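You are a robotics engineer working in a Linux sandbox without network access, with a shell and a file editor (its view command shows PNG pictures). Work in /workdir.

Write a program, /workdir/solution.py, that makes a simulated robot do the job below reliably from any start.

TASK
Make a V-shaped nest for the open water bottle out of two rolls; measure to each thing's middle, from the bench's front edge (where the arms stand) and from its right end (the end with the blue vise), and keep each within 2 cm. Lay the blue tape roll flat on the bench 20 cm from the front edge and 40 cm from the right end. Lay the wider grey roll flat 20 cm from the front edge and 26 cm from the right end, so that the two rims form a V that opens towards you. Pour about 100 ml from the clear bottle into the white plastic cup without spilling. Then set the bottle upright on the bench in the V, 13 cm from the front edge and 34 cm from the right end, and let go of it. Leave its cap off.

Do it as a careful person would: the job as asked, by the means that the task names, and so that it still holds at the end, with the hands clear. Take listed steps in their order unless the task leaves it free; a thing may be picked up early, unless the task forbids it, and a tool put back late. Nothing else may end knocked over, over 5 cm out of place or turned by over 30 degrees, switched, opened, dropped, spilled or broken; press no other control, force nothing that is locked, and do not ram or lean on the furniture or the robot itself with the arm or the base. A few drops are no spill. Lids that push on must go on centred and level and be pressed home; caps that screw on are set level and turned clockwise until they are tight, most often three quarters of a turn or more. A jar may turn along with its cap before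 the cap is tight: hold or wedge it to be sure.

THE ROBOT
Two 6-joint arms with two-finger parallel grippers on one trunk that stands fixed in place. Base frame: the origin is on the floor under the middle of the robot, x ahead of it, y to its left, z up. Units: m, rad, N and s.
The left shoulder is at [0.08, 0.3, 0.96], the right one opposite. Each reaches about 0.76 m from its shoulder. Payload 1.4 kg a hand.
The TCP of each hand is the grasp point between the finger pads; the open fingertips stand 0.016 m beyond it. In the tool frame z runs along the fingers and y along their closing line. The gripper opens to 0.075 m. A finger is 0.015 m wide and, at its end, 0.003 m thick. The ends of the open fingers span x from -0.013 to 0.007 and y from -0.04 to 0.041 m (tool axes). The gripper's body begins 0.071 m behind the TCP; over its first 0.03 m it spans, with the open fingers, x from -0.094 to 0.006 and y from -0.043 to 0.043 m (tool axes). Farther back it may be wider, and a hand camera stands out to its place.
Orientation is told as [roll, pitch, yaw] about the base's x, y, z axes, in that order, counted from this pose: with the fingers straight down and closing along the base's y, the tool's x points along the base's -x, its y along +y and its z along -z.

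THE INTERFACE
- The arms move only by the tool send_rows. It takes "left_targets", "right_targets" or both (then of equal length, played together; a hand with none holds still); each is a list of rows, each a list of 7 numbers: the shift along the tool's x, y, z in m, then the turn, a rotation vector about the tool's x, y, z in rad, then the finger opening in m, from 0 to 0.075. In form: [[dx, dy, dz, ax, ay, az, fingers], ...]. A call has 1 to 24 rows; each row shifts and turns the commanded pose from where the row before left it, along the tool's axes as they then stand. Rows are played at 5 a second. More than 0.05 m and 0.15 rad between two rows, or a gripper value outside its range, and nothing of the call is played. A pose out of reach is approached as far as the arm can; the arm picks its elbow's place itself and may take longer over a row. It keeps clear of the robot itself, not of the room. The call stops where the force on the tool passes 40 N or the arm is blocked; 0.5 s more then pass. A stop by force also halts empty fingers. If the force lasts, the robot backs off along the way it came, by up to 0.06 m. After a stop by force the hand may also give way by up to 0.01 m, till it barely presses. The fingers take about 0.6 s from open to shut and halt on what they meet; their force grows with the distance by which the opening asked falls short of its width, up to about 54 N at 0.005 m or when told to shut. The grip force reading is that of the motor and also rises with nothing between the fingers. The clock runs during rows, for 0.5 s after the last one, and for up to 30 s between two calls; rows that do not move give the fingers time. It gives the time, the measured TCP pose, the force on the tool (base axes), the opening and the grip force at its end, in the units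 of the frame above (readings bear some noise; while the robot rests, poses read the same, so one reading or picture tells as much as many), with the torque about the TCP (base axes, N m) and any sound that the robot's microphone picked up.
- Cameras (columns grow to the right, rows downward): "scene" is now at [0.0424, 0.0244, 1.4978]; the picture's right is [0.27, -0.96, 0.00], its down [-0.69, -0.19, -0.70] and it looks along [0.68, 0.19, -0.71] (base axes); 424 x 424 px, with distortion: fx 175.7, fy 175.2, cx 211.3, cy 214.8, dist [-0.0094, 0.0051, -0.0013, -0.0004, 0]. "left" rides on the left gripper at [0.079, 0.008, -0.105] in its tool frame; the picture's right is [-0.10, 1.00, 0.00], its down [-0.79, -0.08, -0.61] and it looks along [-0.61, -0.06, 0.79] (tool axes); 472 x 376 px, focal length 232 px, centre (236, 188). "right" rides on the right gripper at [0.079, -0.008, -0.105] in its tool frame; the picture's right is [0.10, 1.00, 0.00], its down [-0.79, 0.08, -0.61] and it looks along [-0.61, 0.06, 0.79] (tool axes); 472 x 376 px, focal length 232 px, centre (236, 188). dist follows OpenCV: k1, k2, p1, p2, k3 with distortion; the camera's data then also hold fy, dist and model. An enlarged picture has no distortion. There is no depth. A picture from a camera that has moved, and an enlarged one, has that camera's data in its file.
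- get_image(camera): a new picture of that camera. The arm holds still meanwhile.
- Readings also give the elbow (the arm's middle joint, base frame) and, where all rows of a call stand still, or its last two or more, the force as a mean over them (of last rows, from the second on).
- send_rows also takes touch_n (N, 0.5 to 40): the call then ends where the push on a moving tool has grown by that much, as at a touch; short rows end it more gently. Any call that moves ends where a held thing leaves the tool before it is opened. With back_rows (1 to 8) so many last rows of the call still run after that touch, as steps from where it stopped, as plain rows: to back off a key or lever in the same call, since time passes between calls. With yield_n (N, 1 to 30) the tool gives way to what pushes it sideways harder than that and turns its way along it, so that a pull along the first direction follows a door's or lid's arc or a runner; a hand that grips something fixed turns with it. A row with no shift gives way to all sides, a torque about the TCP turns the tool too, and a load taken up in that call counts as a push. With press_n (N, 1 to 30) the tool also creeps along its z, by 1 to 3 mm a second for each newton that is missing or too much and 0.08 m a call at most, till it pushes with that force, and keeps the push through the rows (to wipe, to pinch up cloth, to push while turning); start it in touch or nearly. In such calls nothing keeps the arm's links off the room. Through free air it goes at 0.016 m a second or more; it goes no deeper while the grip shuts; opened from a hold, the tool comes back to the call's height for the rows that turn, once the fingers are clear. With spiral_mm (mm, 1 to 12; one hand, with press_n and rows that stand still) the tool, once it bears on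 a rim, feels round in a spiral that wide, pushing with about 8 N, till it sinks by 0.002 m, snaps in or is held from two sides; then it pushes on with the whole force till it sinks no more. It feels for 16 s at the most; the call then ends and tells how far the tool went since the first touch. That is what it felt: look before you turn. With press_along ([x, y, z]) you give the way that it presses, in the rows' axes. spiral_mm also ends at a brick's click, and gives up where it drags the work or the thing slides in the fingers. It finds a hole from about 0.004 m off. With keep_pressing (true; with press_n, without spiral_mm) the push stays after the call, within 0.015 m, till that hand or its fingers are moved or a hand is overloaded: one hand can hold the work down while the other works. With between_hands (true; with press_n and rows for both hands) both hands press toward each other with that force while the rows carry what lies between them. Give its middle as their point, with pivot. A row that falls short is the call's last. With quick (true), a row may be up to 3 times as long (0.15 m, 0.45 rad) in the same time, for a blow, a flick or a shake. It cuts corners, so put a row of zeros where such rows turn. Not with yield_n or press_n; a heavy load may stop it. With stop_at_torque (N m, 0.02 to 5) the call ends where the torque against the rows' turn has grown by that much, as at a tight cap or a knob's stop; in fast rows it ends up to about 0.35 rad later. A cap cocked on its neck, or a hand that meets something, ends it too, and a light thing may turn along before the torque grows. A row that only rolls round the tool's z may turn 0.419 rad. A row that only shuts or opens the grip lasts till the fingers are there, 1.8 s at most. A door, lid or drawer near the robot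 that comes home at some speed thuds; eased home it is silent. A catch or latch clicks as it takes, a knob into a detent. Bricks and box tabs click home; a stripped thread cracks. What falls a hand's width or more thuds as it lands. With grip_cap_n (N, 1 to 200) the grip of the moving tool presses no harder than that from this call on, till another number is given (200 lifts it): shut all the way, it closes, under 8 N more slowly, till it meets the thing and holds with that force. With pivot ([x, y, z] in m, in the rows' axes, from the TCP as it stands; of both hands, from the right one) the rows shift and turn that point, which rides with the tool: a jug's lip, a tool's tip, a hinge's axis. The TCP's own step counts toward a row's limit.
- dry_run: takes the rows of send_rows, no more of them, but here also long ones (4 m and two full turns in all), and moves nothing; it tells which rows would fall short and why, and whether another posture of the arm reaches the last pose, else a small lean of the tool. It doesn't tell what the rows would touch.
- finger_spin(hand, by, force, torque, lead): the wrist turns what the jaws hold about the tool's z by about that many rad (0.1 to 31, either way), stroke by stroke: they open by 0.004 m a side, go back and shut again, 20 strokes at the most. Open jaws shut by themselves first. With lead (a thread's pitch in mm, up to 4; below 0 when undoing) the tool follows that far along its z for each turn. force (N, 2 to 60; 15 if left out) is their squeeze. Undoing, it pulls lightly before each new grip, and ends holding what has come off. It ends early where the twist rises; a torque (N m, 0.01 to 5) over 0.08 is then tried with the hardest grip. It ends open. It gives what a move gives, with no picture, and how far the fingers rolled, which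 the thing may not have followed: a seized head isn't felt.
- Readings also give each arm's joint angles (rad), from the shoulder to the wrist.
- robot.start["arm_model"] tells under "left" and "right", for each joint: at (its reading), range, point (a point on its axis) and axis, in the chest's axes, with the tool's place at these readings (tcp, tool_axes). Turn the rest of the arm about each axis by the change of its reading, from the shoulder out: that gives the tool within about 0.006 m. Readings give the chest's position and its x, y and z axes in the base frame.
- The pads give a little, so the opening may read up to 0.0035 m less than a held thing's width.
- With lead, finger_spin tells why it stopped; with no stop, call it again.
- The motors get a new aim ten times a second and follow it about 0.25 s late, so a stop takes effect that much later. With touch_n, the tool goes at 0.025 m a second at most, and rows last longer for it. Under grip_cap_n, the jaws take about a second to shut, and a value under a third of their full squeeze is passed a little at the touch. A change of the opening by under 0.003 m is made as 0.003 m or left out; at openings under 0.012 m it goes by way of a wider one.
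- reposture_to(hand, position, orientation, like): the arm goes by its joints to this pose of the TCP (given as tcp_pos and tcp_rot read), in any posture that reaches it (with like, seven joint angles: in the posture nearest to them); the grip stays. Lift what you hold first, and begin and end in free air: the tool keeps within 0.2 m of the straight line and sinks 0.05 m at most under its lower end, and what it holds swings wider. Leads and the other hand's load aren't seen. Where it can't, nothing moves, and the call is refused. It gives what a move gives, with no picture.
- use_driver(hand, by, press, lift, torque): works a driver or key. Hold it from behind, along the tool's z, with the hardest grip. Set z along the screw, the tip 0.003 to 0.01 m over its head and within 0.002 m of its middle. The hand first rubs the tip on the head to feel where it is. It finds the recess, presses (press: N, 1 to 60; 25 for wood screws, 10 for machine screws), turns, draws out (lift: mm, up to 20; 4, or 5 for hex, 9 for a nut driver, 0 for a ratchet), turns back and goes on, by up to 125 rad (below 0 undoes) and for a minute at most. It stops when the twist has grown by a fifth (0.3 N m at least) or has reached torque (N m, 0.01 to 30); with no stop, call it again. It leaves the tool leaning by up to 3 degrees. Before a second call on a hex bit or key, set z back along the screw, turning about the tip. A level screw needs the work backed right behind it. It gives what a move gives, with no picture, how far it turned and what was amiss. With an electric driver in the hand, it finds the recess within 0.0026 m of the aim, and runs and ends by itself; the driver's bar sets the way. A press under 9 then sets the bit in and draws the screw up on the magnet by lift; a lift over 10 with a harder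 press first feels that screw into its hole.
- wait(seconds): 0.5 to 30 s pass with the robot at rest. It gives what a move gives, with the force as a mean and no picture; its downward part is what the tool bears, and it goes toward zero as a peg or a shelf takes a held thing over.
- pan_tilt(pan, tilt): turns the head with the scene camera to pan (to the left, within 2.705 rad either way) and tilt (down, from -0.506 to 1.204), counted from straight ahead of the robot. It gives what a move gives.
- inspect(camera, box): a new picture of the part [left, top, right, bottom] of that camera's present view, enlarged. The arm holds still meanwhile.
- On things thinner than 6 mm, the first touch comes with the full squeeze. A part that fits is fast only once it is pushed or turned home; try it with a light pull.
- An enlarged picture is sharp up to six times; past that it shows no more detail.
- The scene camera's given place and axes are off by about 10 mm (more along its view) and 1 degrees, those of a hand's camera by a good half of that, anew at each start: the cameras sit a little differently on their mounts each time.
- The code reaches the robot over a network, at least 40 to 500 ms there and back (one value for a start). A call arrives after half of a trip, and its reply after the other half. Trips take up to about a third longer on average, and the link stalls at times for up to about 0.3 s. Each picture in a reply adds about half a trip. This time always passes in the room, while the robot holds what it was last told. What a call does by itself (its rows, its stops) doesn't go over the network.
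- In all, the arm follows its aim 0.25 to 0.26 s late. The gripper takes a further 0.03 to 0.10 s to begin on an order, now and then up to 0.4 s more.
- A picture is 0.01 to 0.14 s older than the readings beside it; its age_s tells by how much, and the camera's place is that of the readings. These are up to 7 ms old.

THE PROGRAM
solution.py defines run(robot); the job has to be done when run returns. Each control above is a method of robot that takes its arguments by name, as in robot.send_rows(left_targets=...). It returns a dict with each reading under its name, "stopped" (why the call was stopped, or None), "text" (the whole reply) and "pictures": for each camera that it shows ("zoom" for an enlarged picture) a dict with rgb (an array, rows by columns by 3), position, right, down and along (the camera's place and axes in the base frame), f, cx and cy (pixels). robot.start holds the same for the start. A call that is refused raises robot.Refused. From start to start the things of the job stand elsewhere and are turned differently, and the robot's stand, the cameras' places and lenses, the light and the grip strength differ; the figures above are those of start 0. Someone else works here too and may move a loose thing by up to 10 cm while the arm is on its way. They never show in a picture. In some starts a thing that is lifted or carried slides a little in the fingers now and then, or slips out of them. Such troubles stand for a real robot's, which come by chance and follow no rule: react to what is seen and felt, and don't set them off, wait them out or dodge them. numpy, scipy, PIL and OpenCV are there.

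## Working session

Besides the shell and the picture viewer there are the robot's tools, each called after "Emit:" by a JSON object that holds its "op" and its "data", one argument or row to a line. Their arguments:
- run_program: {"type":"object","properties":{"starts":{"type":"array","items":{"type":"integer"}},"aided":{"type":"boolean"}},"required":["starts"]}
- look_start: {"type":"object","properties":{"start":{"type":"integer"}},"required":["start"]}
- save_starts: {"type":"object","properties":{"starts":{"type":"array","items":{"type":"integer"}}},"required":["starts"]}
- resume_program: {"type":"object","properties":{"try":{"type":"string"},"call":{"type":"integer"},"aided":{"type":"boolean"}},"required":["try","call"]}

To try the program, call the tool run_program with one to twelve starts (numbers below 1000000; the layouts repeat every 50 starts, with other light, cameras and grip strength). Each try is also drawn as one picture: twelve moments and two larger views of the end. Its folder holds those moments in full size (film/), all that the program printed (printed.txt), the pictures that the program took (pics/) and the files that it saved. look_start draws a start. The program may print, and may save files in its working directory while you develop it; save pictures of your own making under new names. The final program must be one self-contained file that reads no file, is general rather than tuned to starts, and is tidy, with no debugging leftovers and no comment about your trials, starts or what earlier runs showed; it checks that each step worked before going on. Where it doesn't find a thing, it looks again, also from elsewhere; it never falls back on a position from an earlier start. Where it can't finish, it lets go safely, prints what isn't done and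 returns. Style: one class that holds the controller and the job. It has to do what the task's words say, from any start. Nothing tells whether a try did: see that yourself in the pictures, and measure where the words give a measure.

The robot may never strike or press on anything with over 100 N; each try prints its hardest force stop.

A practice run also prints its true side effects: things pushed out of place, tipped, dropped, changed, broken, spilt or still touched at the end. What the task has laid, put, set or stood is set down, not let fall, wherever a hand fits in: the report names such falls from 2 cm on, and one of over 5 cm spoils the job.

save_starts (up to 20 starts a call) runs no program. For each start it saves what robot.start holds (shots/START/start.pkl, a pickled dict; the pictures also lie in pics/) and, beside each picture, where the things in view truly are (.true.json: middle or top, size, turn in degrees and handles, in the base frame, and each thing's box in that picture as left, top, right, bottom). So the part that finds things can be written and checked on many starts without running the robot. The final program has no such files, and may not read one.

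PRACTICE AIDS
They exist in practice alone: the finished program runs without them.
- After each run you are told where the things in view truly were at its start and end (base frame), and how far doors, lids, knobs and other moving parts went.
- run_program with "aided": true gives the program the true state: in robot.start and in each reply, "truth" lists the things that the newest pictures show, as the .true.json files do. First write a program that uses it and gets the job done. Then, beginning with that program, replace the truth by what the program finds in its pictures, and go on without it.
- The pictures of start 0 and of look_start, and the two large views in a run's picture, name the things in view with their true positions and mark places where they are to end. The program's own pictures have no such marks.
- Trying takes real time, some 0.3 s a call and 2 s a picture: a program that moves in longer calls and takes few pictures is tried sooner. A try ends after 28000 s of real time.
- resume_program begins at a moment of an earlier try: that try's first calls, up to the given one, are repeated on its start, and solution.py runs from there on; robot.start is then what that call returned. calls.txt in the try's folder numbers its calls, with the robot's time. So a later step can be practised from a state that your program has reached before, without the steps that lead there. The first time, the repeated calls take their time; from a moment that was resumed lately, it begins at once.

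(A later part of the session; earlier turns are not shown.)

Emit:
{"op": "run_program", "data": {
  "starts": [404,406,407,410,415,416,423,424,426,429,434,435],
  "aided": true
}}

```text
start 404: the program ran to its end; ended at 1071 s after 611 calls; force stops 0; side effects: none; picture: runs/024_start404/film.png
truly, at the start (base frame, m): painter's tape roll middle [0.67, 0.27, 0.878], turned -90.0 degrees; main bench top top [0.6, 0.35, 0.86], turned -90.0 degrees; edge banding roll middle [0.621, -0.253, 0.871], turned 170.0 degrees; water bottle middle [0.528, 0.235, 0.966], turned -170.0 degrees; empty mixing cup middle [0.687, 0.089, 0.903], turned 100.0 degrees; oak flooring sample middle [0.6, 0.52, 0.871], turned -90.0 degrees; main bench middle drawer middle [0.651, 0.35, 0.719], slid to 0.0 (shut 0.0, open 0.36); lid middle [0.7, 0.41, 0.866], turned -90.0 degrees; moisture meter middle [0.77, -0.257, 0.874], turned -90.0 degrees; main bench right drawer middle [0.651, -0.077, 0.719], slid to 0.0 (shut 0.0, open 0.36); oak filler block middle [0.79, 0.41, 0.88], turned -90.0 degrees
truly, at the end (base frame, m): painter's tape roll middle [0.668, 0.036, 0.878], turned -109.0 degrees; main bench top top [0.6, 0.35, 0.86], turned -90.0 degrees; edge banding roll middle [0.671, -0.099, 0.871], turned -177.0 degrees; water bottle middle [0.594, -0.02, 0.966], turned 165.0 degrees; empty mixing cup middle [0.701, 0.125, 0.903], turned 94.0 degrees
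truly, parts that move: main bench middle drawer slides from 0 (shut) to 360 (open) mm: 0 at the start, 0 to 0 on the way, 0 at the end; main bench right drawer slides from 0 (shut) to 360 (open) mm: 0 at the start, 0 to 0 on the way, 0 at the end; moisture meter button slides from 0 (shut) to 4 (open) mm: -0 at the start, -0 to -0 on the way, -0 at the end; right cleat screw slides from 0 (shut) to 20 (open) mm: 0 at the start, 0 to 0 on the way, 0 at the end; left cleat screw slides from 0 (shut) to 20 (open) mm: 0 at the start, 0 to 0 on the way, 0 at the end; light tester voltage dial turns from 0 (shut) to 60 (open) degrees: 0 at the start, 0 to 0 on the way, 0 at the end
Starting over with the grey: the grey is not where it was.
Poured about 103 ml.
The tape is 14 mm from its mark.
The grey is 9 mm from its mark.
The bottle is 12 mm from its mark.
The job is done.

start 406: the program ran to its end; ended at 739 s after 443 calls; force stops 0; side effects: none; picture: runs/024_start406/film.png
truly, at the start (base frame, m): painter's tape roll middle [0.62, 0.22, 0.878], turned -90.0 degrees; main bench top top [0.55, 0.3, 0.86], turned -90.0 degrees; edge banding roll middle [0.584, -0.191, 0.871], turned 92.0 degrees; water bottle middle [0.509, 0.167, 0.966], turned 88.0 degrees; empty mixing cup middle [0.624, 0.049, 0.903], turned 53.0 degrees; oak flooring sample middle [0.55, 0.47, 0.871], turned -90.0 degrees; lid middle [0.65, 0.36, 0.866], turned -90.0 degrees; main bench middle drawer middle [0.601, 0.3, 0.719], slid to 0.0 (shut 0.0, open 0.36); main bench right drawer middle [0.601, -0.127, 0.719], slid to 0.0 (shut 0.0, open 0.36); moisture meter middle [0.72, -0.307, 0.874], turned -90.0 degrees; moisture meter button middle [0.72, -0.265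, 0.893], slid to -0.0 (shut 0.0, open 0.004); oak filler block middle [0.74, 0.36, 0.88], turned -90.0 degrees; sample drawer front middle [0.55, 0.7, 0.873], turned -90.0 degrees; hanging cleat middle [0.74, 0.58, 0.879], turned -90.0 degrees
truly, at the end (base frame, m): painter's tape roll middle [0.627, -0.016, 0.878], turned -113.0 degrees; main bench top top [0.55, 0.3, 0.86], turned -90.0 degrees; edge banding roll middle [0.622, -0.153, 0.871], turned 94.0 degrees; water bottle middle [0.544, -0.064, 0.966], turned 68.0 degrees; empty mixing cup middle [0.626, 0.093, 0.903], turned 50.0 degrees
truly, parts that move: main bench middle drawer slides from 0 (shut) to 360 (open) mm: 0 at the start, 0 to 0 on the way, 0 at the end; main bench right drawer slides from 0 (shut) to 360 (open) mm: 0 at the start, 0 to 0 on the way, 0 at the end; moisture meter button slides from 0 (shut) to 4 (open) mm: -0 at the start, -0 to -0 on the way, -0 at the end; right cleat screw slides from 0 (shut) to 20 (open) mm: 0 at the start, 0 to 0 on the way, 0 at the end; left cleat screw slides from 0 (shut) to 20 (open) mm: 0 at the start, 0 to 0 on the way, 0 at the end
Poured about 103 ml.
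The tape is 17 mm from its mark.
The grey is 13 mm from its mark.
The bottle is 7 mm from its mark.
The job is done.

start 407: the program ran to its end; ended at 943 s after 583 calls; force stops 0; side effects: none; picture: runs/024_start407/film.png
truly, at the start (base frame, m): painter's tape roll middle [0.62, 0.22, 0.878], turned -90.0 degrees; main bench top top [0.55, 0.3, 0.86], turned -90.0 degrees; edge banding roll middle [0.6, -0.26, 0.871], turned 4.0 degrees; water bottle middle [0.52, 0.1, 0.966], turned -90.0 degrees; empty mixing cup middle [0.649, 0.025, 0.903], turned -112.0 degrees; oak flooring sample middle [0.55, 0.47, 0.871], turned -90.0 degrees; lid middle [0.65, 0.36, 0.866], turned -90.0 degrees; main bench middle drawer middle [0.601, 0.3, 0.719], slid to 0.0 (shut 0.0, open 0.36); main bench right drawer middle [0.601, -0.127, 0.719], slid to 0.0 (shut 0.0, open 0.36); moisture meter middle [0.72, -0.307, 0.874], turned -90.0 degrees; oak filler block middle [0.74, 0.36, 0.88], turned -90.0 degrees; sample drawer front middle [0.55, 0.7, 0.873], turned -90.0 degrees; hanging cleat middle [0.74, 0.58, 0.879], turned -90.0 degrees
truly, at the end (base frame, m): painter's tape roll middle [0.608, -0.005, 0.878], turned -112.0 degrees; main bench top top [0.55, 0.3, 0.86], turned -90.0 degrees; edge banding roll middle [0.626, -0.145, 0.871], turned 14.0 degrees; water bottle middle [0.54, -0.067, 0.966], turned -105.0 degrees; empty mixing cup middle [0.686, 0.048, 0.903], turned -110.0 degrees
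truly, parts that move: main bench middle drawer slides from 0 (shut) to 360 (open) mm: 0 at the start, 0 to 0 on the way, 0 at the end; main bench right drawer slides from 0 (shut) to 360 (open) mm: 0 at the start, 0 to 0 on the way, 0 at the end; moisture meter button slides from 0 (shut) to 4 (open) mm: -0 at the start, -0 to -0 on the way, -0 at the end; right cleat screw slides from 0 (shut) to 20 (open) mm: 0 at the start, 0 to 0 on the way, 0 at the end; left cleat screw slides from 0 (shut) to 20 (open) mm: 0 at the start, 0 to 0 on the way, 0 at the end; light tester voltage dial turns from 0 (shut) to 60 (open) degrees: 0 at the start, 0 to 0 on the way, 0 at the end
Starting over with the tape: the bottle is not where it was.
Poured about 96 ml.
The tape is 14 mm from its mark.
The grey is 7 mm from its mark.
The bottle is 13 mm from its mark.
The job is done.

start 410: the program ran to its end; ended at 964 s after 558 calls; force stops 0; side effects: none; picture: runs/024_start410/film.png
truly, at the start (base frame, m): painter's tape roll middle [0.576, 0.304, 0.878], turned 164.0 degrees; main bench top top [0.5, 0.35, 0.86], turned -90.0 degrees; edge banding roll middle [0.53, -0.25, 0.871], turned -90.0 degrees; water bottle middle [0.429, 0.123, 0.966], turned 166.0 degrees; empty mixing cup middle [0.53, 0.158, 0.903], turned 79.0 degrees; lid middle [0.6, 0.41, 0.866], turned -90.0 degrees; main bench middle drawer middle [0.551, 0.35, 0.719], slid to 0.0 (shut 0.0, open 0.36); oak flooring sample middle [0.5, 0.52, 0.871], turned -90.0 degrees; moisture meter middle [0.67, -0.257, 0.874], turned -90.0 degrees; moisture meter button middle [0.67, -0.215, 0.893], slid to -0.0 (shut 0.0, open 0.004); oak filler block middle [0.69, 0.41,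 0.88], turned -90.0 degrees; main bench right drawer middle [0.551, -0.077, 0.719], slid to 0.0 (shut 0.0, open 0.36); brass knob middle [0.79, 0.44, 0.875], turned -90.0 degrees; hanging cleat middle [0.69, 0.63, 0.879], turned -90.0 degrees
truly, at the end (base frame, m): painter's tape roll middle [0.576, 0.051, 0.878], turned 144.0 degrees; main bench top top [0.5, 0.35, 0.86], turned -90.0 degrees; edge banding roll middle [0.578, -0.093, 0.871], turned -75.0 degrees; water bottle middle [0.498, -0.012, 0.966], turned 160.0 degrees; empty mixing cup middle [0.529, 0.157, 0.903], turned 79.0 degrees
truly, parts that move: main bench middle drawer slides from 0 (shut) to 360 (open) mm: 0 at the start, 0 to 0 on the way, 0 at the end; moisture meter button slides from 0 (shut) to 4 (open) mm: -0 at the start, -0 to -0 on the way, -0 at the end; main bench right drawer slides from 0 (shut) to 360 (open) mm: 0 at the start, 0 to 0 on the way, 0 at the end; light tester voltage dial turns from 0 (shut) to 60 (open) degrees: 0 at the start, 0 to 0 on the way, 0 at the end; right cleat screw slides from 0 (shut) to 20 (open) mm: 0 at the start, 0 to 0 on the way, 0 at the end; left cleat screw slides from 0 (shut) to 20 (open) mm: 0 at the start, 0 to 0 on the way, 0 at the end
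Starting over with the tape: the tape is not where it was.
Poured about 107 ml.
The tape is 5 mm from its mark.
The grey is 8 mm from its mark.
The bottle is 5 mm from its mark.
The job is done.

start 415: the program ran to its end; ended at 800 s after 495 calls; force stops 0; side effects: none; picture: runs/024_start415/film.png
truly, at the start (base frame, m): painter's tape roll middle [0.57, 0.32, 0.878], turned -90.0 degrees; main bench top top [0.5, 0.4, 0.86], turned -90.0 degrees; edge banding roll middle [0.532, -0.111, 0.871], turned 78.0 degrees; water bottle middle [0.429, 0.109, 0.966], turned 73.0 degrees; empty mixing cup middle [0.603, 0.153, 0.903], turned 137.0 degrees; oak flooring sample middle [0.5, 0.57, 0.871], turned -90.0 degrees; moisture meter middle [0.67, -0.207, 0.874], turned -90.0 degrees; moisture meter button middle [0.67, -0.165, 0.893], slid to -0.0 (shut 0.0, open 0.004); sample drawer front middle [0.5, 0.8, 0.873], turned -90.0 degrees; lid middle [0.6, 0.46, 0.866], turned -90.0 degrees; main bench middle drawer middle [0.551, 0.4, 0.719], slid to 0.0 (shut 0.0, open 0.36); main bench right drawer middle [0.551, -0.027, 0.719], slid to 0.0 (shut 0.0, open 0.36); main bench left drawer middle [0.551, 0.827, 0.719], slid to 0.0 (shut 0.0, open 0.36); oak filler block middle [0.69, 0.46, 0.88], turned -90.0 degrees; hanging cleat middle [0.69, 0.68, 0.879], turned -90.0 degrees
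truly, at the end (base frame, m): painter's tape roll middle [0.576, 0.097, 0.878], turned -114.0 degrees; main bench top top [0.5, 0.4, 0.86], turned -90.0 degrees; edge banding roll middle [0.576, -0.047, 0.871], turned 90.0 degrees; water bottle middle [0.496, 0.037, 0.966], turned 83.0 degrees; empty mixing cup middle [0.626, 0.184, 0.903], turned 136.0 degrees
truly, parts that move: moisture meter button slides from 0 (shut) to 4 (open) mm: -0 at the start, -0 to -0 on the way, -0 at the end; main bench middle drawer slides from 0 (shut) to 360 (open) mm: 0 at the start, 0 to 0 on the way, 0 at the end; main bench right drawer slides from 0 (shut) to 360 (open) mm: 0 at the start, 0 to 0 on the way, 0 at the end; main bench left drawer slides from 0 (shut) to 360 (open) mm: 0 at the start, 0 to 0 on the way, 0 at the end
Starting over with the grey: the grey is not where it was.
Poured about 100 ml.
The tape is 5 mm from its mark.
The grey is 8 mm from its mark.
The bottle is 5 mm from its mark.
The job is done.

start 416: the program ran to its end; ended at 871 s after 516 calls; force stops 0; side effects: none; picture: runs/024_start416/film.png
truly, at the start (base frame, m): painter's tape roll middle [0.57, 0.32, 0.878], turned -90.0 degrees; main bench top top [0.5, 0.4, 0.86], turned -90.0 degrees; edge banding roll middle [0.543, -0.146, 0.871], turned 94.0 degrees; water bottle middle [0.414, 0.232, 0.966], turned 24.0 degrees; empty mixing cup middle [0.575, 0.181, 0.903], turned -15.0 degrees; oak flooring sample middle [0.5, 0.57, 0.871], turned -90.0 degrees; lid middle [0.6, 0.46, 0.866], turned -90.0 degrees; main bench middle drawer middle [0.551, 0.4, 0.719], slid to 0.0 (shut 0.0, open 0.36); moisture meter middle [0.67, -0.207, 0.874],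 turned -90.0 degrees; oak filler block middle [0.69, 0.46, 0.88], turned -90.0 degrees; main bench right drawer middle [0.551, -0.027, 0.719], slid to 0.0 (shut 0.0, open 0.36); right cleat screw middle [0.69, 0.62, 0.913], slid to 0.0 (shut 0.0, open 0.02); sample drawer front middle [0.5, 0.8, 0.873], turned -90.0 degrees; hanging cleat middle [0.69, 0.68, 0.879], turned -90.0 degrees; brass knob middle [0.79, 0.49, 0.875], turned -90.0 degrees
truly, at the end (base frame, m): painter's tape roll middle [0.579, 0.101, 0.878], turned -113.0 degrees; main bench top top [0.5, 0.4, 0.86], turned -90.0 degrees; edge banding roll middle [0.575, -0.044, 0.871], turned 111.0 degrees; water bottle middle [0.494, 0.044, 0.966], turned 6.0 degrees; empty mixing cup middle [0.571, 0.207, 0.903], turned -19.0 degrees
truly, parts that move: main bench middle drawer slides from 0 (shut) to 360 (open) mm: 0 at the start, 0 to 0 on the way, 0 at the end; main bench right drawer slides from 0 (shut) to 360 (open) mm: 0 at the start, 0 to 0 on the way, 0 at the end; right cleat screw slides from 0 (shut) to 20 (open) mm: 0 at the start, 0 to 0 on the way, 0 at the end; moisture meter button slides from 0 (shut) to 4 (open) mm: -0 at the start, -0 to -0 on the way, -0 at the end; left cleat screw slides from 0 (shut) to 20 (open) mm: 0 at the start, 0 to 0 on the way, 0 at the end; light tester voltage dial turns from 0 (shut) to 60 (open) degrees: 0 at the start, 0 to 0 on the way, 0 at the end
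Starting over with the grey: the grey is not where it was.
Poured about 107 ml.
The tape is 8 mm from its mark.
The grey is 6 mm from its mark.
The bottle is 8 mm from its mark.
The job is done.

start 423: the program ran to its end; ended at 708 s after 436 calls; force stops 0; side effects: none; picture: runs/024_start423/film.png
truly, at the start (base frame, m): painter's tape roll middle [0.553, 0.303, 0.878], turned -86.0 degrees; main bench top top [0.5, 0.35, 0.86], turned -90.0 degrees; edge banding roll middle [0.531, -0.191, 0.871], turned 171.0 degrees; water bottle middle [0.448, 0.053, 0.966], turned -59.0 degrees; empty mixing cup middle [0.617, 0.08, 0.903], turned 81.0 degrees; oak flooring sample middle [0.5, 0.52, 0.871], turned -90.0 degrees; sample drawer front middle [0.5, 0.75, 0.873], turned -90.0 degrees; moisture meter middle [0.67, -0.257, 0.874], turned -90.0 degrees; moisture meter button middle [0.67, -0.215, 0.893], slid to -0.0 (shut 0.0, open 0.004); lid middle [0.6, 0.41, 0.866], turned -90.0 degrees; main bench right drawer middle [0.551, -0.077, 0.719], slid to 0.0 (shut 0.0, open 0.36); main bench middle drawer middle [0.551, 0.35, 0.719], slid to 0.0 (shut 0.0, open 0.36); main bench left drawer middle [0.551, 0.777, 0.719], slid to 0.0 (shut 0.0, open 0.36); right cleat screw middle [0.69, 0.57, 0.913], slid to 0.0 (shut 0.0, open 0.02); hanging cleat middle [0.69, 0.63, 0.879], turned -90.0 degrees; oak filler block middle [0.69, 0.41, 0.88], turned -90.0 degrees
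truly, at the end (base frame, m): painter's tape roll middle [0.563, 0.055, 0.878], turned -111.0 degrees; main bench top top [0.5, 0.35, 0.86], turned -90.0 degrees; edge banding roll middle [0.577, -0.095, 0.871], turned 180.0 degrees; water bottle middle [0.493, -0.021, 0.966], turned -63.0 degrees; empty mixing cup middle [0.652, 0.1, 0.903], turned 80.0 degrees
truly, parts that move: moisture meter button slides from 0 (shut) to 4 (open) mm: -0 at the start, -0 to -0 on the way, -0 at the end; main bench right drawer slides from 0 (shut) to 360 (open) mm: 0 at the start, 0 to 0 on the way, 0 at the end; main bench middle drawer slides from 0 (shut) to 360 (open) mm: 0 at the start, 0 to 0 on the way, 0 at the end; main bench left drawer slides from 0 (shut) to 360 (open) mm: 0 at the start, 0 to 0 on the way, 0 at the end; right cleat screw slides from 0 (shut) to 20 (open) mm: 0 at the start, 0 to 0 on the way, 0 at the end; light tester voltage dial turns from 0 (shut) to 60 (open) degrees: 0 at the start, 0 to 0 on the way, 0 at the end
Poured about 104 ml.
The tape is 10 mm from its mark.
The grey is 8 mm from its mark.
The bottle is 15 mm from its mark.
The job is done.

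start 424: the program ran to its end; ended at 334 s after 194 calls; force stops 0; side effects: tint cup was pushed out of place; picture: runs/024_start424/film.png
truly, at the start (base frame, m): painter's tape roll middle [0.67, 0.27, 0.878], turned -90.0 degrees; main bench top top [0.6, 0.35, 0.86], turned -90.0 degrees; edge banding roll middle [0.629, -0.183, 0.871], turned -103.0 degrees; water bottle middle [0.545, 0.057, 0.966], turned -169.0 degrees; empty mixing cup middle [0.66, 0.126, 0.903], turned 137.0 degrees; oak flooring sample middle [0.6, 0.52, 0.871], turned -90.0 degrees; main bench middle drawer middle [0.651, 0.35, 0.719], slid to 0.0 (shut 0.0, open 0.36); lid middle [0.7, 0.41, 0.866], turned -90.0 degrees; main bench right drawer middle [0.651, -0.077, 0.719], slid to 0.0 (shut 0.0, open 0.36); moisture meter middle [0.77, -0.257, 0.874], turned -90.0 degrees; oak filler block middle [0.79, 0.41, 0.88], turned -90.0 degrees
truly, at the end (base frame, m): painter's tape roll middle [0.67, 0.27, 0.878], turned -90.0 degrees; main bench top top [0.6, 0.35, 0.86], turned -90.0 degrees; edge banding roll middle [0.629, -0.183, 0.871], turned -103.0 degrees; water bottle middle [0.634, 0.392, 0.966], turned -133.0 degrees; empty mixing cup middle [0.541, 0.336, 0.903], turned 138.0 degrees; moisture meter middle [0.77, -0.257, 0.874], turned -90.0 degrees; lid middle [0.7, 0.41, 0.866], turned -90.0 degrees; oak filler block middle [0.79, 0.41, 0.88], turned -90.0 degrees; oak flooring sample middle [0.6, 0.52, 0.871], turned -90.0 degrees; brass knob middle [0.89, 0.44, 0.875], turned -90.0 degrees
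truly, parts that move: main bench middle drawer slides from 0 (shut) to 360 (open) mm: 0 at the start, 0 to 0 on the way, 0 at the end; main bench right drawer slides from 0 (shut) to 360 (open) mm: 0 at the start, 0 to 0 on the way, 0 at the end; moisture meter button slides from 0 (shut) to 4 (open) mm: -0 at the start, -0 to -0 on the way, -0 at the end; right cleat screw slides from 0 (shut) to 20 (open) mm: 0 at the start, 0 to 0 on the way, 0 at the end; left cleat screw slides from 0 (shut) to 20 (open) mm: 0 at the start, 0 to 0 on the way, 0 at the end
Giving up: not found: bottle.
    ~~~~~~~~~^^^^^^^^^^^^^
  File "solution.py", line 1524, in step
    self.look_again()
    ~~~~~~~~~~~~~~~^^
  File "solution.py", line 1124, in look_again
    raise LookupError("not found: " + ", ".join(name for name in THINGS if name not in found))
LookupError: not found: bottle

Poured about 0 ml.
The tape is 223 mm from its mark.
The grey is 103 mm from its mark.
The bottle is 410 mm from its mark.
Not done: placing the tape, placing the grey, placing the bottle, pouring, leaving the cup near its place.

start 426: the program ran to its end; ended at 640 s after 428 calls; force stops 0; side effects: none; picture: runs/024_start426/film.png
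truly, at the start (base frame, m): painter's tape roll middle [0.603, 0.26, 0.878], turned 84.0 degrees; main bench top top [0.55, 0.3, 0.86], turned -90.0 degrees; edge banding roll middle [0.573, -0.303, 0.871], turned -179.0 degrees; water bottle middle [0.461, 0.212, 0.966], turned 76.0 degrees; empty mixing cup middle [0.588, 0.073, 0.903], turned 156.0 degrees; oak flooring sample middle [0.55, 0.47, 0.871], turned -90.0 degrees; main bench right drawer middle [0.601, -0.127, 0.719], slid to 0.0 (shut 0.0, open 0.36); moisture meter middle [0.72, -0.307, 0.874], turned -90.0 degrees; moisture meter button middle [0.72, -0.265, 0.893], slid to -0.0 (shut 0.0, open 0.004); main bench middle drawer middle [0.601, 0.3, 0.719], slid to 0.0 (shut 0.0, open 0.36); lid middle [0.65, 0.36, 0.866], turned -90.0 degrees; oak filler block middle [0.74, 0.36, 0.88], turned -90.0 degrees
truly, at the end (base frame, m): painter's tape roll middle [0.629, 0.001, 0.878], turned 61.0 degrees; main bench top top [0.55, 0.3, 0.86], turned -90.0 degrees; edge banding roll middle [0.627, -0.142, 0.871], turned -164.0 degrees; water bottle middle [0.55, -0.061, 0.966], turned 53.0 degrees; empty mixing cup middle [0.576, 0.096, 0.903], turned 154.0 degrees
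truly, parts that move: main bench right drawer slides from 0 (shut) to 360 (open) mm: 0 at the start, 0 to 0 on the way, 0 at the end; moisture meter button slides from 0 (shut) to 4 (open) mm: -0 at the start, -0 to -0 on the way, -0 at the end; main bench middle drawer slides from 0 (shut) to 360 (open) mm: 0 at the start, 0 to 0 on the way, 0 at the end; right cleat screw slides from 0 (shut) to 20 (open) mm: 0 at the start, 0 to 0 on the way, 0 at the end; left cleat screw slides from 0 (shut) to 20 (open) mm: 0 at the start, 0 to 0 on the way, 0 at the end
Poured about 154 ml.
The tape is 10 mm from its mark.
The grey is 7 mm from its mark.
The bottle is 2 mm from its mark.
The job is done.

start 429: the program ran to its end; ended at 1328 s after 810 calls; force stops 0; side effects: none; picture: runs/024_start429/film.png
truly, at the start (base frame, m): painter's tape roll middle [0.67, 0.27, 0.878], turned -90.0 degrees; main bench top top [0.6, 0.35, 0.86], turned -90.0 degrees; edge banding roll middle [0.613, -0.22, 0.871], turned 174.0 degrees; water bottle middle [0.541, 0.178, 0.966], turned 118.0 degrees; empty mixing cup middle [0.644, 0.113, 0.903], turned -174.0 degrees; oak flooring sample middle [0.6, 0.52, 0.871], turned -90.0 degrees; main bench middle drawer middle [0.651, 0.35, 0.719], slid to 0.0 (shut 0.0, open 0.36); lid middle [0.7, 0.41, 0.866], turned -90.0 degrees; moisture meter middle [0.77, -0.257, 0.874], turned -90.0 degrees; main bench right drawer middle [0.651, -0.077, 0.719], slid to 0.0 (shut 0.0, open 0.36); moisture meter button middle [0.77, -0.215, 0.893], slid to -0.0 (shut 0.0, open 0.004); oak filler block middle [0.79, 0.41, 0.88], turned -90.0 degrees
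truly, at the end (base frame, m): painter's tape roll middle [0.672, 0.033, 0.878], turned -102.0 degrees; main bench top top [0.6, 0.35, 0.86], turned -90.0 degrees; edge banding roll middle [0.666, -0.102, 0.871], turned -176.0 degrees; water bottle middle [0.592, -0.017, 0.966], turned 102.0 degrees; empty mixing cup middle [0.64, 0.131, 0.903], turned -174.0 degrees
truly, parts that move: main bench middle drawer slides from 0 (shut) to 360 (open) mm: 0 at the start, 0 to 0 on the way, 0 at the end; main bench right drawer slides from 0 (shut) to 360 (open) mm: 0 at the start, 0 to 0 on the way, 0 at the end; moisture meter button slides from 0 (shut) to 4 (open) mm: -0 at the start, -0 to -0 on the way, -0 at the end; main bench left drawer slides from 0 (shut) to 360 (open) mm: 0 at the start, 0 to 0 on the way, 0 at the end; left cleat screw slides from 0 (shut) to 20 (open) mm: 0 at the start, 0 to 0 on the way, 0 at the end
Poured about 106 ml.
The tape is 16 mm from its mark.
The grey is 13 mm from its mark.
The bottle is 10 mm from its mark.
The job is done.

start 434: the program ran to its end; ended at 878 s after 544 calls; force stops 0; side effects: none; picture: runs/024_start434/film.png
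truly, at the start (base frame, m): painter's tape roll middle [0.576, 0.239, 0.878], turned 175.0 degrees; main bench top top [0.5, 0.3, 0.86], turned -90.0 degrees; edge banding roll middle [0.534, -0.26, 0.871], turned -91.0 degrees; water bottle middle [0.451, 0.18, 0.966], turned -30.0 degrees; empty mixing cup middle [0.47, 0.044, 0.903], turned -165.0 degrees; oak flooring sample middle [0.5, 0.47, 0.871], turned -90.0 degrees; lid middle [0.6, 0.36, 0.866], turned -90.0 degrees; main bench middle drawer middle [0.551, 0.3, 0.719], slid to 0.0 (shut 0.0, open 0.36); moisture meter middle [0.67, -0.307, 0.874], turned -90.0 degrees; moisture meter button middle [0.67, -0.265, 0.893], slid to -0.0 (shut 0.0, open 0.004); main bench right drawer middle [0.551, -0.127, 0.719], slid to 0.0 (shut 0.0, open 0.36); oak filler block middle [0.69, 0.36, 0.88], turned -90.0 degrees; brass knob middle [0.79, 0.39, 0.875], turned -90.0 degrees; hanging cleat middle [0.69, 0.58, 0.879], turned -90.0 degrees; sample drawer front middle [0.5, 0.7, 0.873], turned -90.0 degrees
truly, at the end (base frame, m): painter's tape roll middle [0.579, 0.003, 0.878], turned 149.0 degrees; main bench top top [0.5, 0.3, 0.86], turned -90.0 degrees; edge banding roll middle [0.578, -0.143, 0.871], turned -78.0 degrees; water bottle middle [0.496, -0.061, 0.966], turned -50.0 degrees; empty mixing cup middle [0.471, 0.05, 0.903], turned -162.0 degrees
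truly, parts that move: main bench middle drawer slides from 0 (shut) to 360 (open) mm: 0 at the start, 0 to 0 on the way, 0 at the end; moisture meter button slides from 0 (shut) to 4 (open) mm: -0 at the start, -0 to -0 on the way, -0 at the end; main bench right drawer slides from 0 (shut) to 360 (open) mm: 0 at the start, 0 to 0 on the way, 0 at the end; light tester voltage dial turns from 0 (shut) to 60 (open) degrees: 0 at the start, 0 to 0 on the way, 0 at the end
Starting over with the bottle: the tape is not where it was.
Poured about 96 ml.
The tape is 8 mm from its mark.
The grey is 8 mm from its mark.
The bottle is 5 mm from its mark.
The job is done.

start 435: the program ran to its end; ended at 776 s after 415 calls; force stops 0; side effects: spilled 5 ml or g; something was spilt; picture: runs/024_start435/film.png
truly, at the start (base frame, m): painter's tape roll middle [0.57, 0.22, 0.878], turned -90.0 degrees; main bench top top [0.5, 0.3, 0.86], turned -90.0 degrees; edge banding roll middle [0.53, -0.3, 0.871], turned -90.0 degrees; water bottle middle [0.411, 0.026, 0.966], turned 47.0 degrees; empty mixing cup middle [0.583, 0.09, 0.903], turned 50.0 degrees; oak flooring sample middle [0.5, 0.47, 0.871], turned -90.0 degrees; lid middle [0.6, 0.36, 0.866], turned -90.0 degrees; main bench middle drawer middle [0.551, 0.3, 0.719], slid to 0.0 (shut 0.0, open 0.36); moisture meter middle [0.67, -0.307, 0.874], turned -90.0 degrees; moisture meter button middle [0.67, -0.265, 0.893], slid to -0.0 (shut 0.0, open 0.004); main bench right drawer middle [0.551, -0.127, 0.719], slid to 0.0 (shut 0.0, open 0.36); oak filler block middle [0.69, 0.36, 0.88], turned -90.0 degrees; right cleat screw middle [0.69, 0.52, 0.913], slid to 0.0 (shut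 0.0, open 0.02); brass knob middle [0.79, 0.39, 0.875], turned -90.0 degrees; hanging cleat middle [0.69, 0.58, 0.879], turned -90.0 degrees; sample drawer front middle [0.5, 0.7, 0.873], turned -90.0 degrees
truly, at the end (base frame, m): painter's tape roll middle [0.574, -0.009, 0.878], turned -114.0 degrees; main bench top top [0.5, 0.3, 0.86], turned -90.0 degrees; edge banding roll middle [0.573, -0.146, 0.871], turned -73.0 degrees; water bottle middle [0.497, -0.07, 0.966], turned 53.0 degrees; empty mixing cup middle [0.583, 0.09, 0.903], turned 50.0 degrees
truly, parts that move: main bench middle drawer slides from 0 (shut) to 360 (open) mm: 0 at the start, 0 to 0 on the way, 0 at the end; moisture meter button slides from 0 (shut) to 4 (open) mm: -0 at the start, -0 to -0 on the way, -0 at the end; main bench right drawer slides from 0 (shut) to 360 (open) mm: 0 at the start, 0 to 0 on the way, 0 at the end; right cleat screw slides from 0 (shut) to 20 (open) mm: 0 at the start, 0 to 0 on the way, 0 at the end
Starting over with the bottle: the bottle is not where it was.
Poured about 97 ml.
The tape is 9 mm from its mark.
The grey is 7 mm from its mark.
The bottle is 12 mm from its mark.
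The job is done.
```

```bash
cd /workdir; wc -l src/*.py; ls runs | tail -15
```

```text
  126 src/a_head.py
  217 src/b_arm.py
  415 src/c_see.py
  302 src/d_plan.py
  355 src/e_job.py
  148 src/f_pour.py
 1563 total
021_start301
022_start301
023_start301
024_start404
024_start406
024_start407
024_start410
024_start415
024_start416
024_start423
024_start424
024_start426
024_start429
024_start434
024_start435
```

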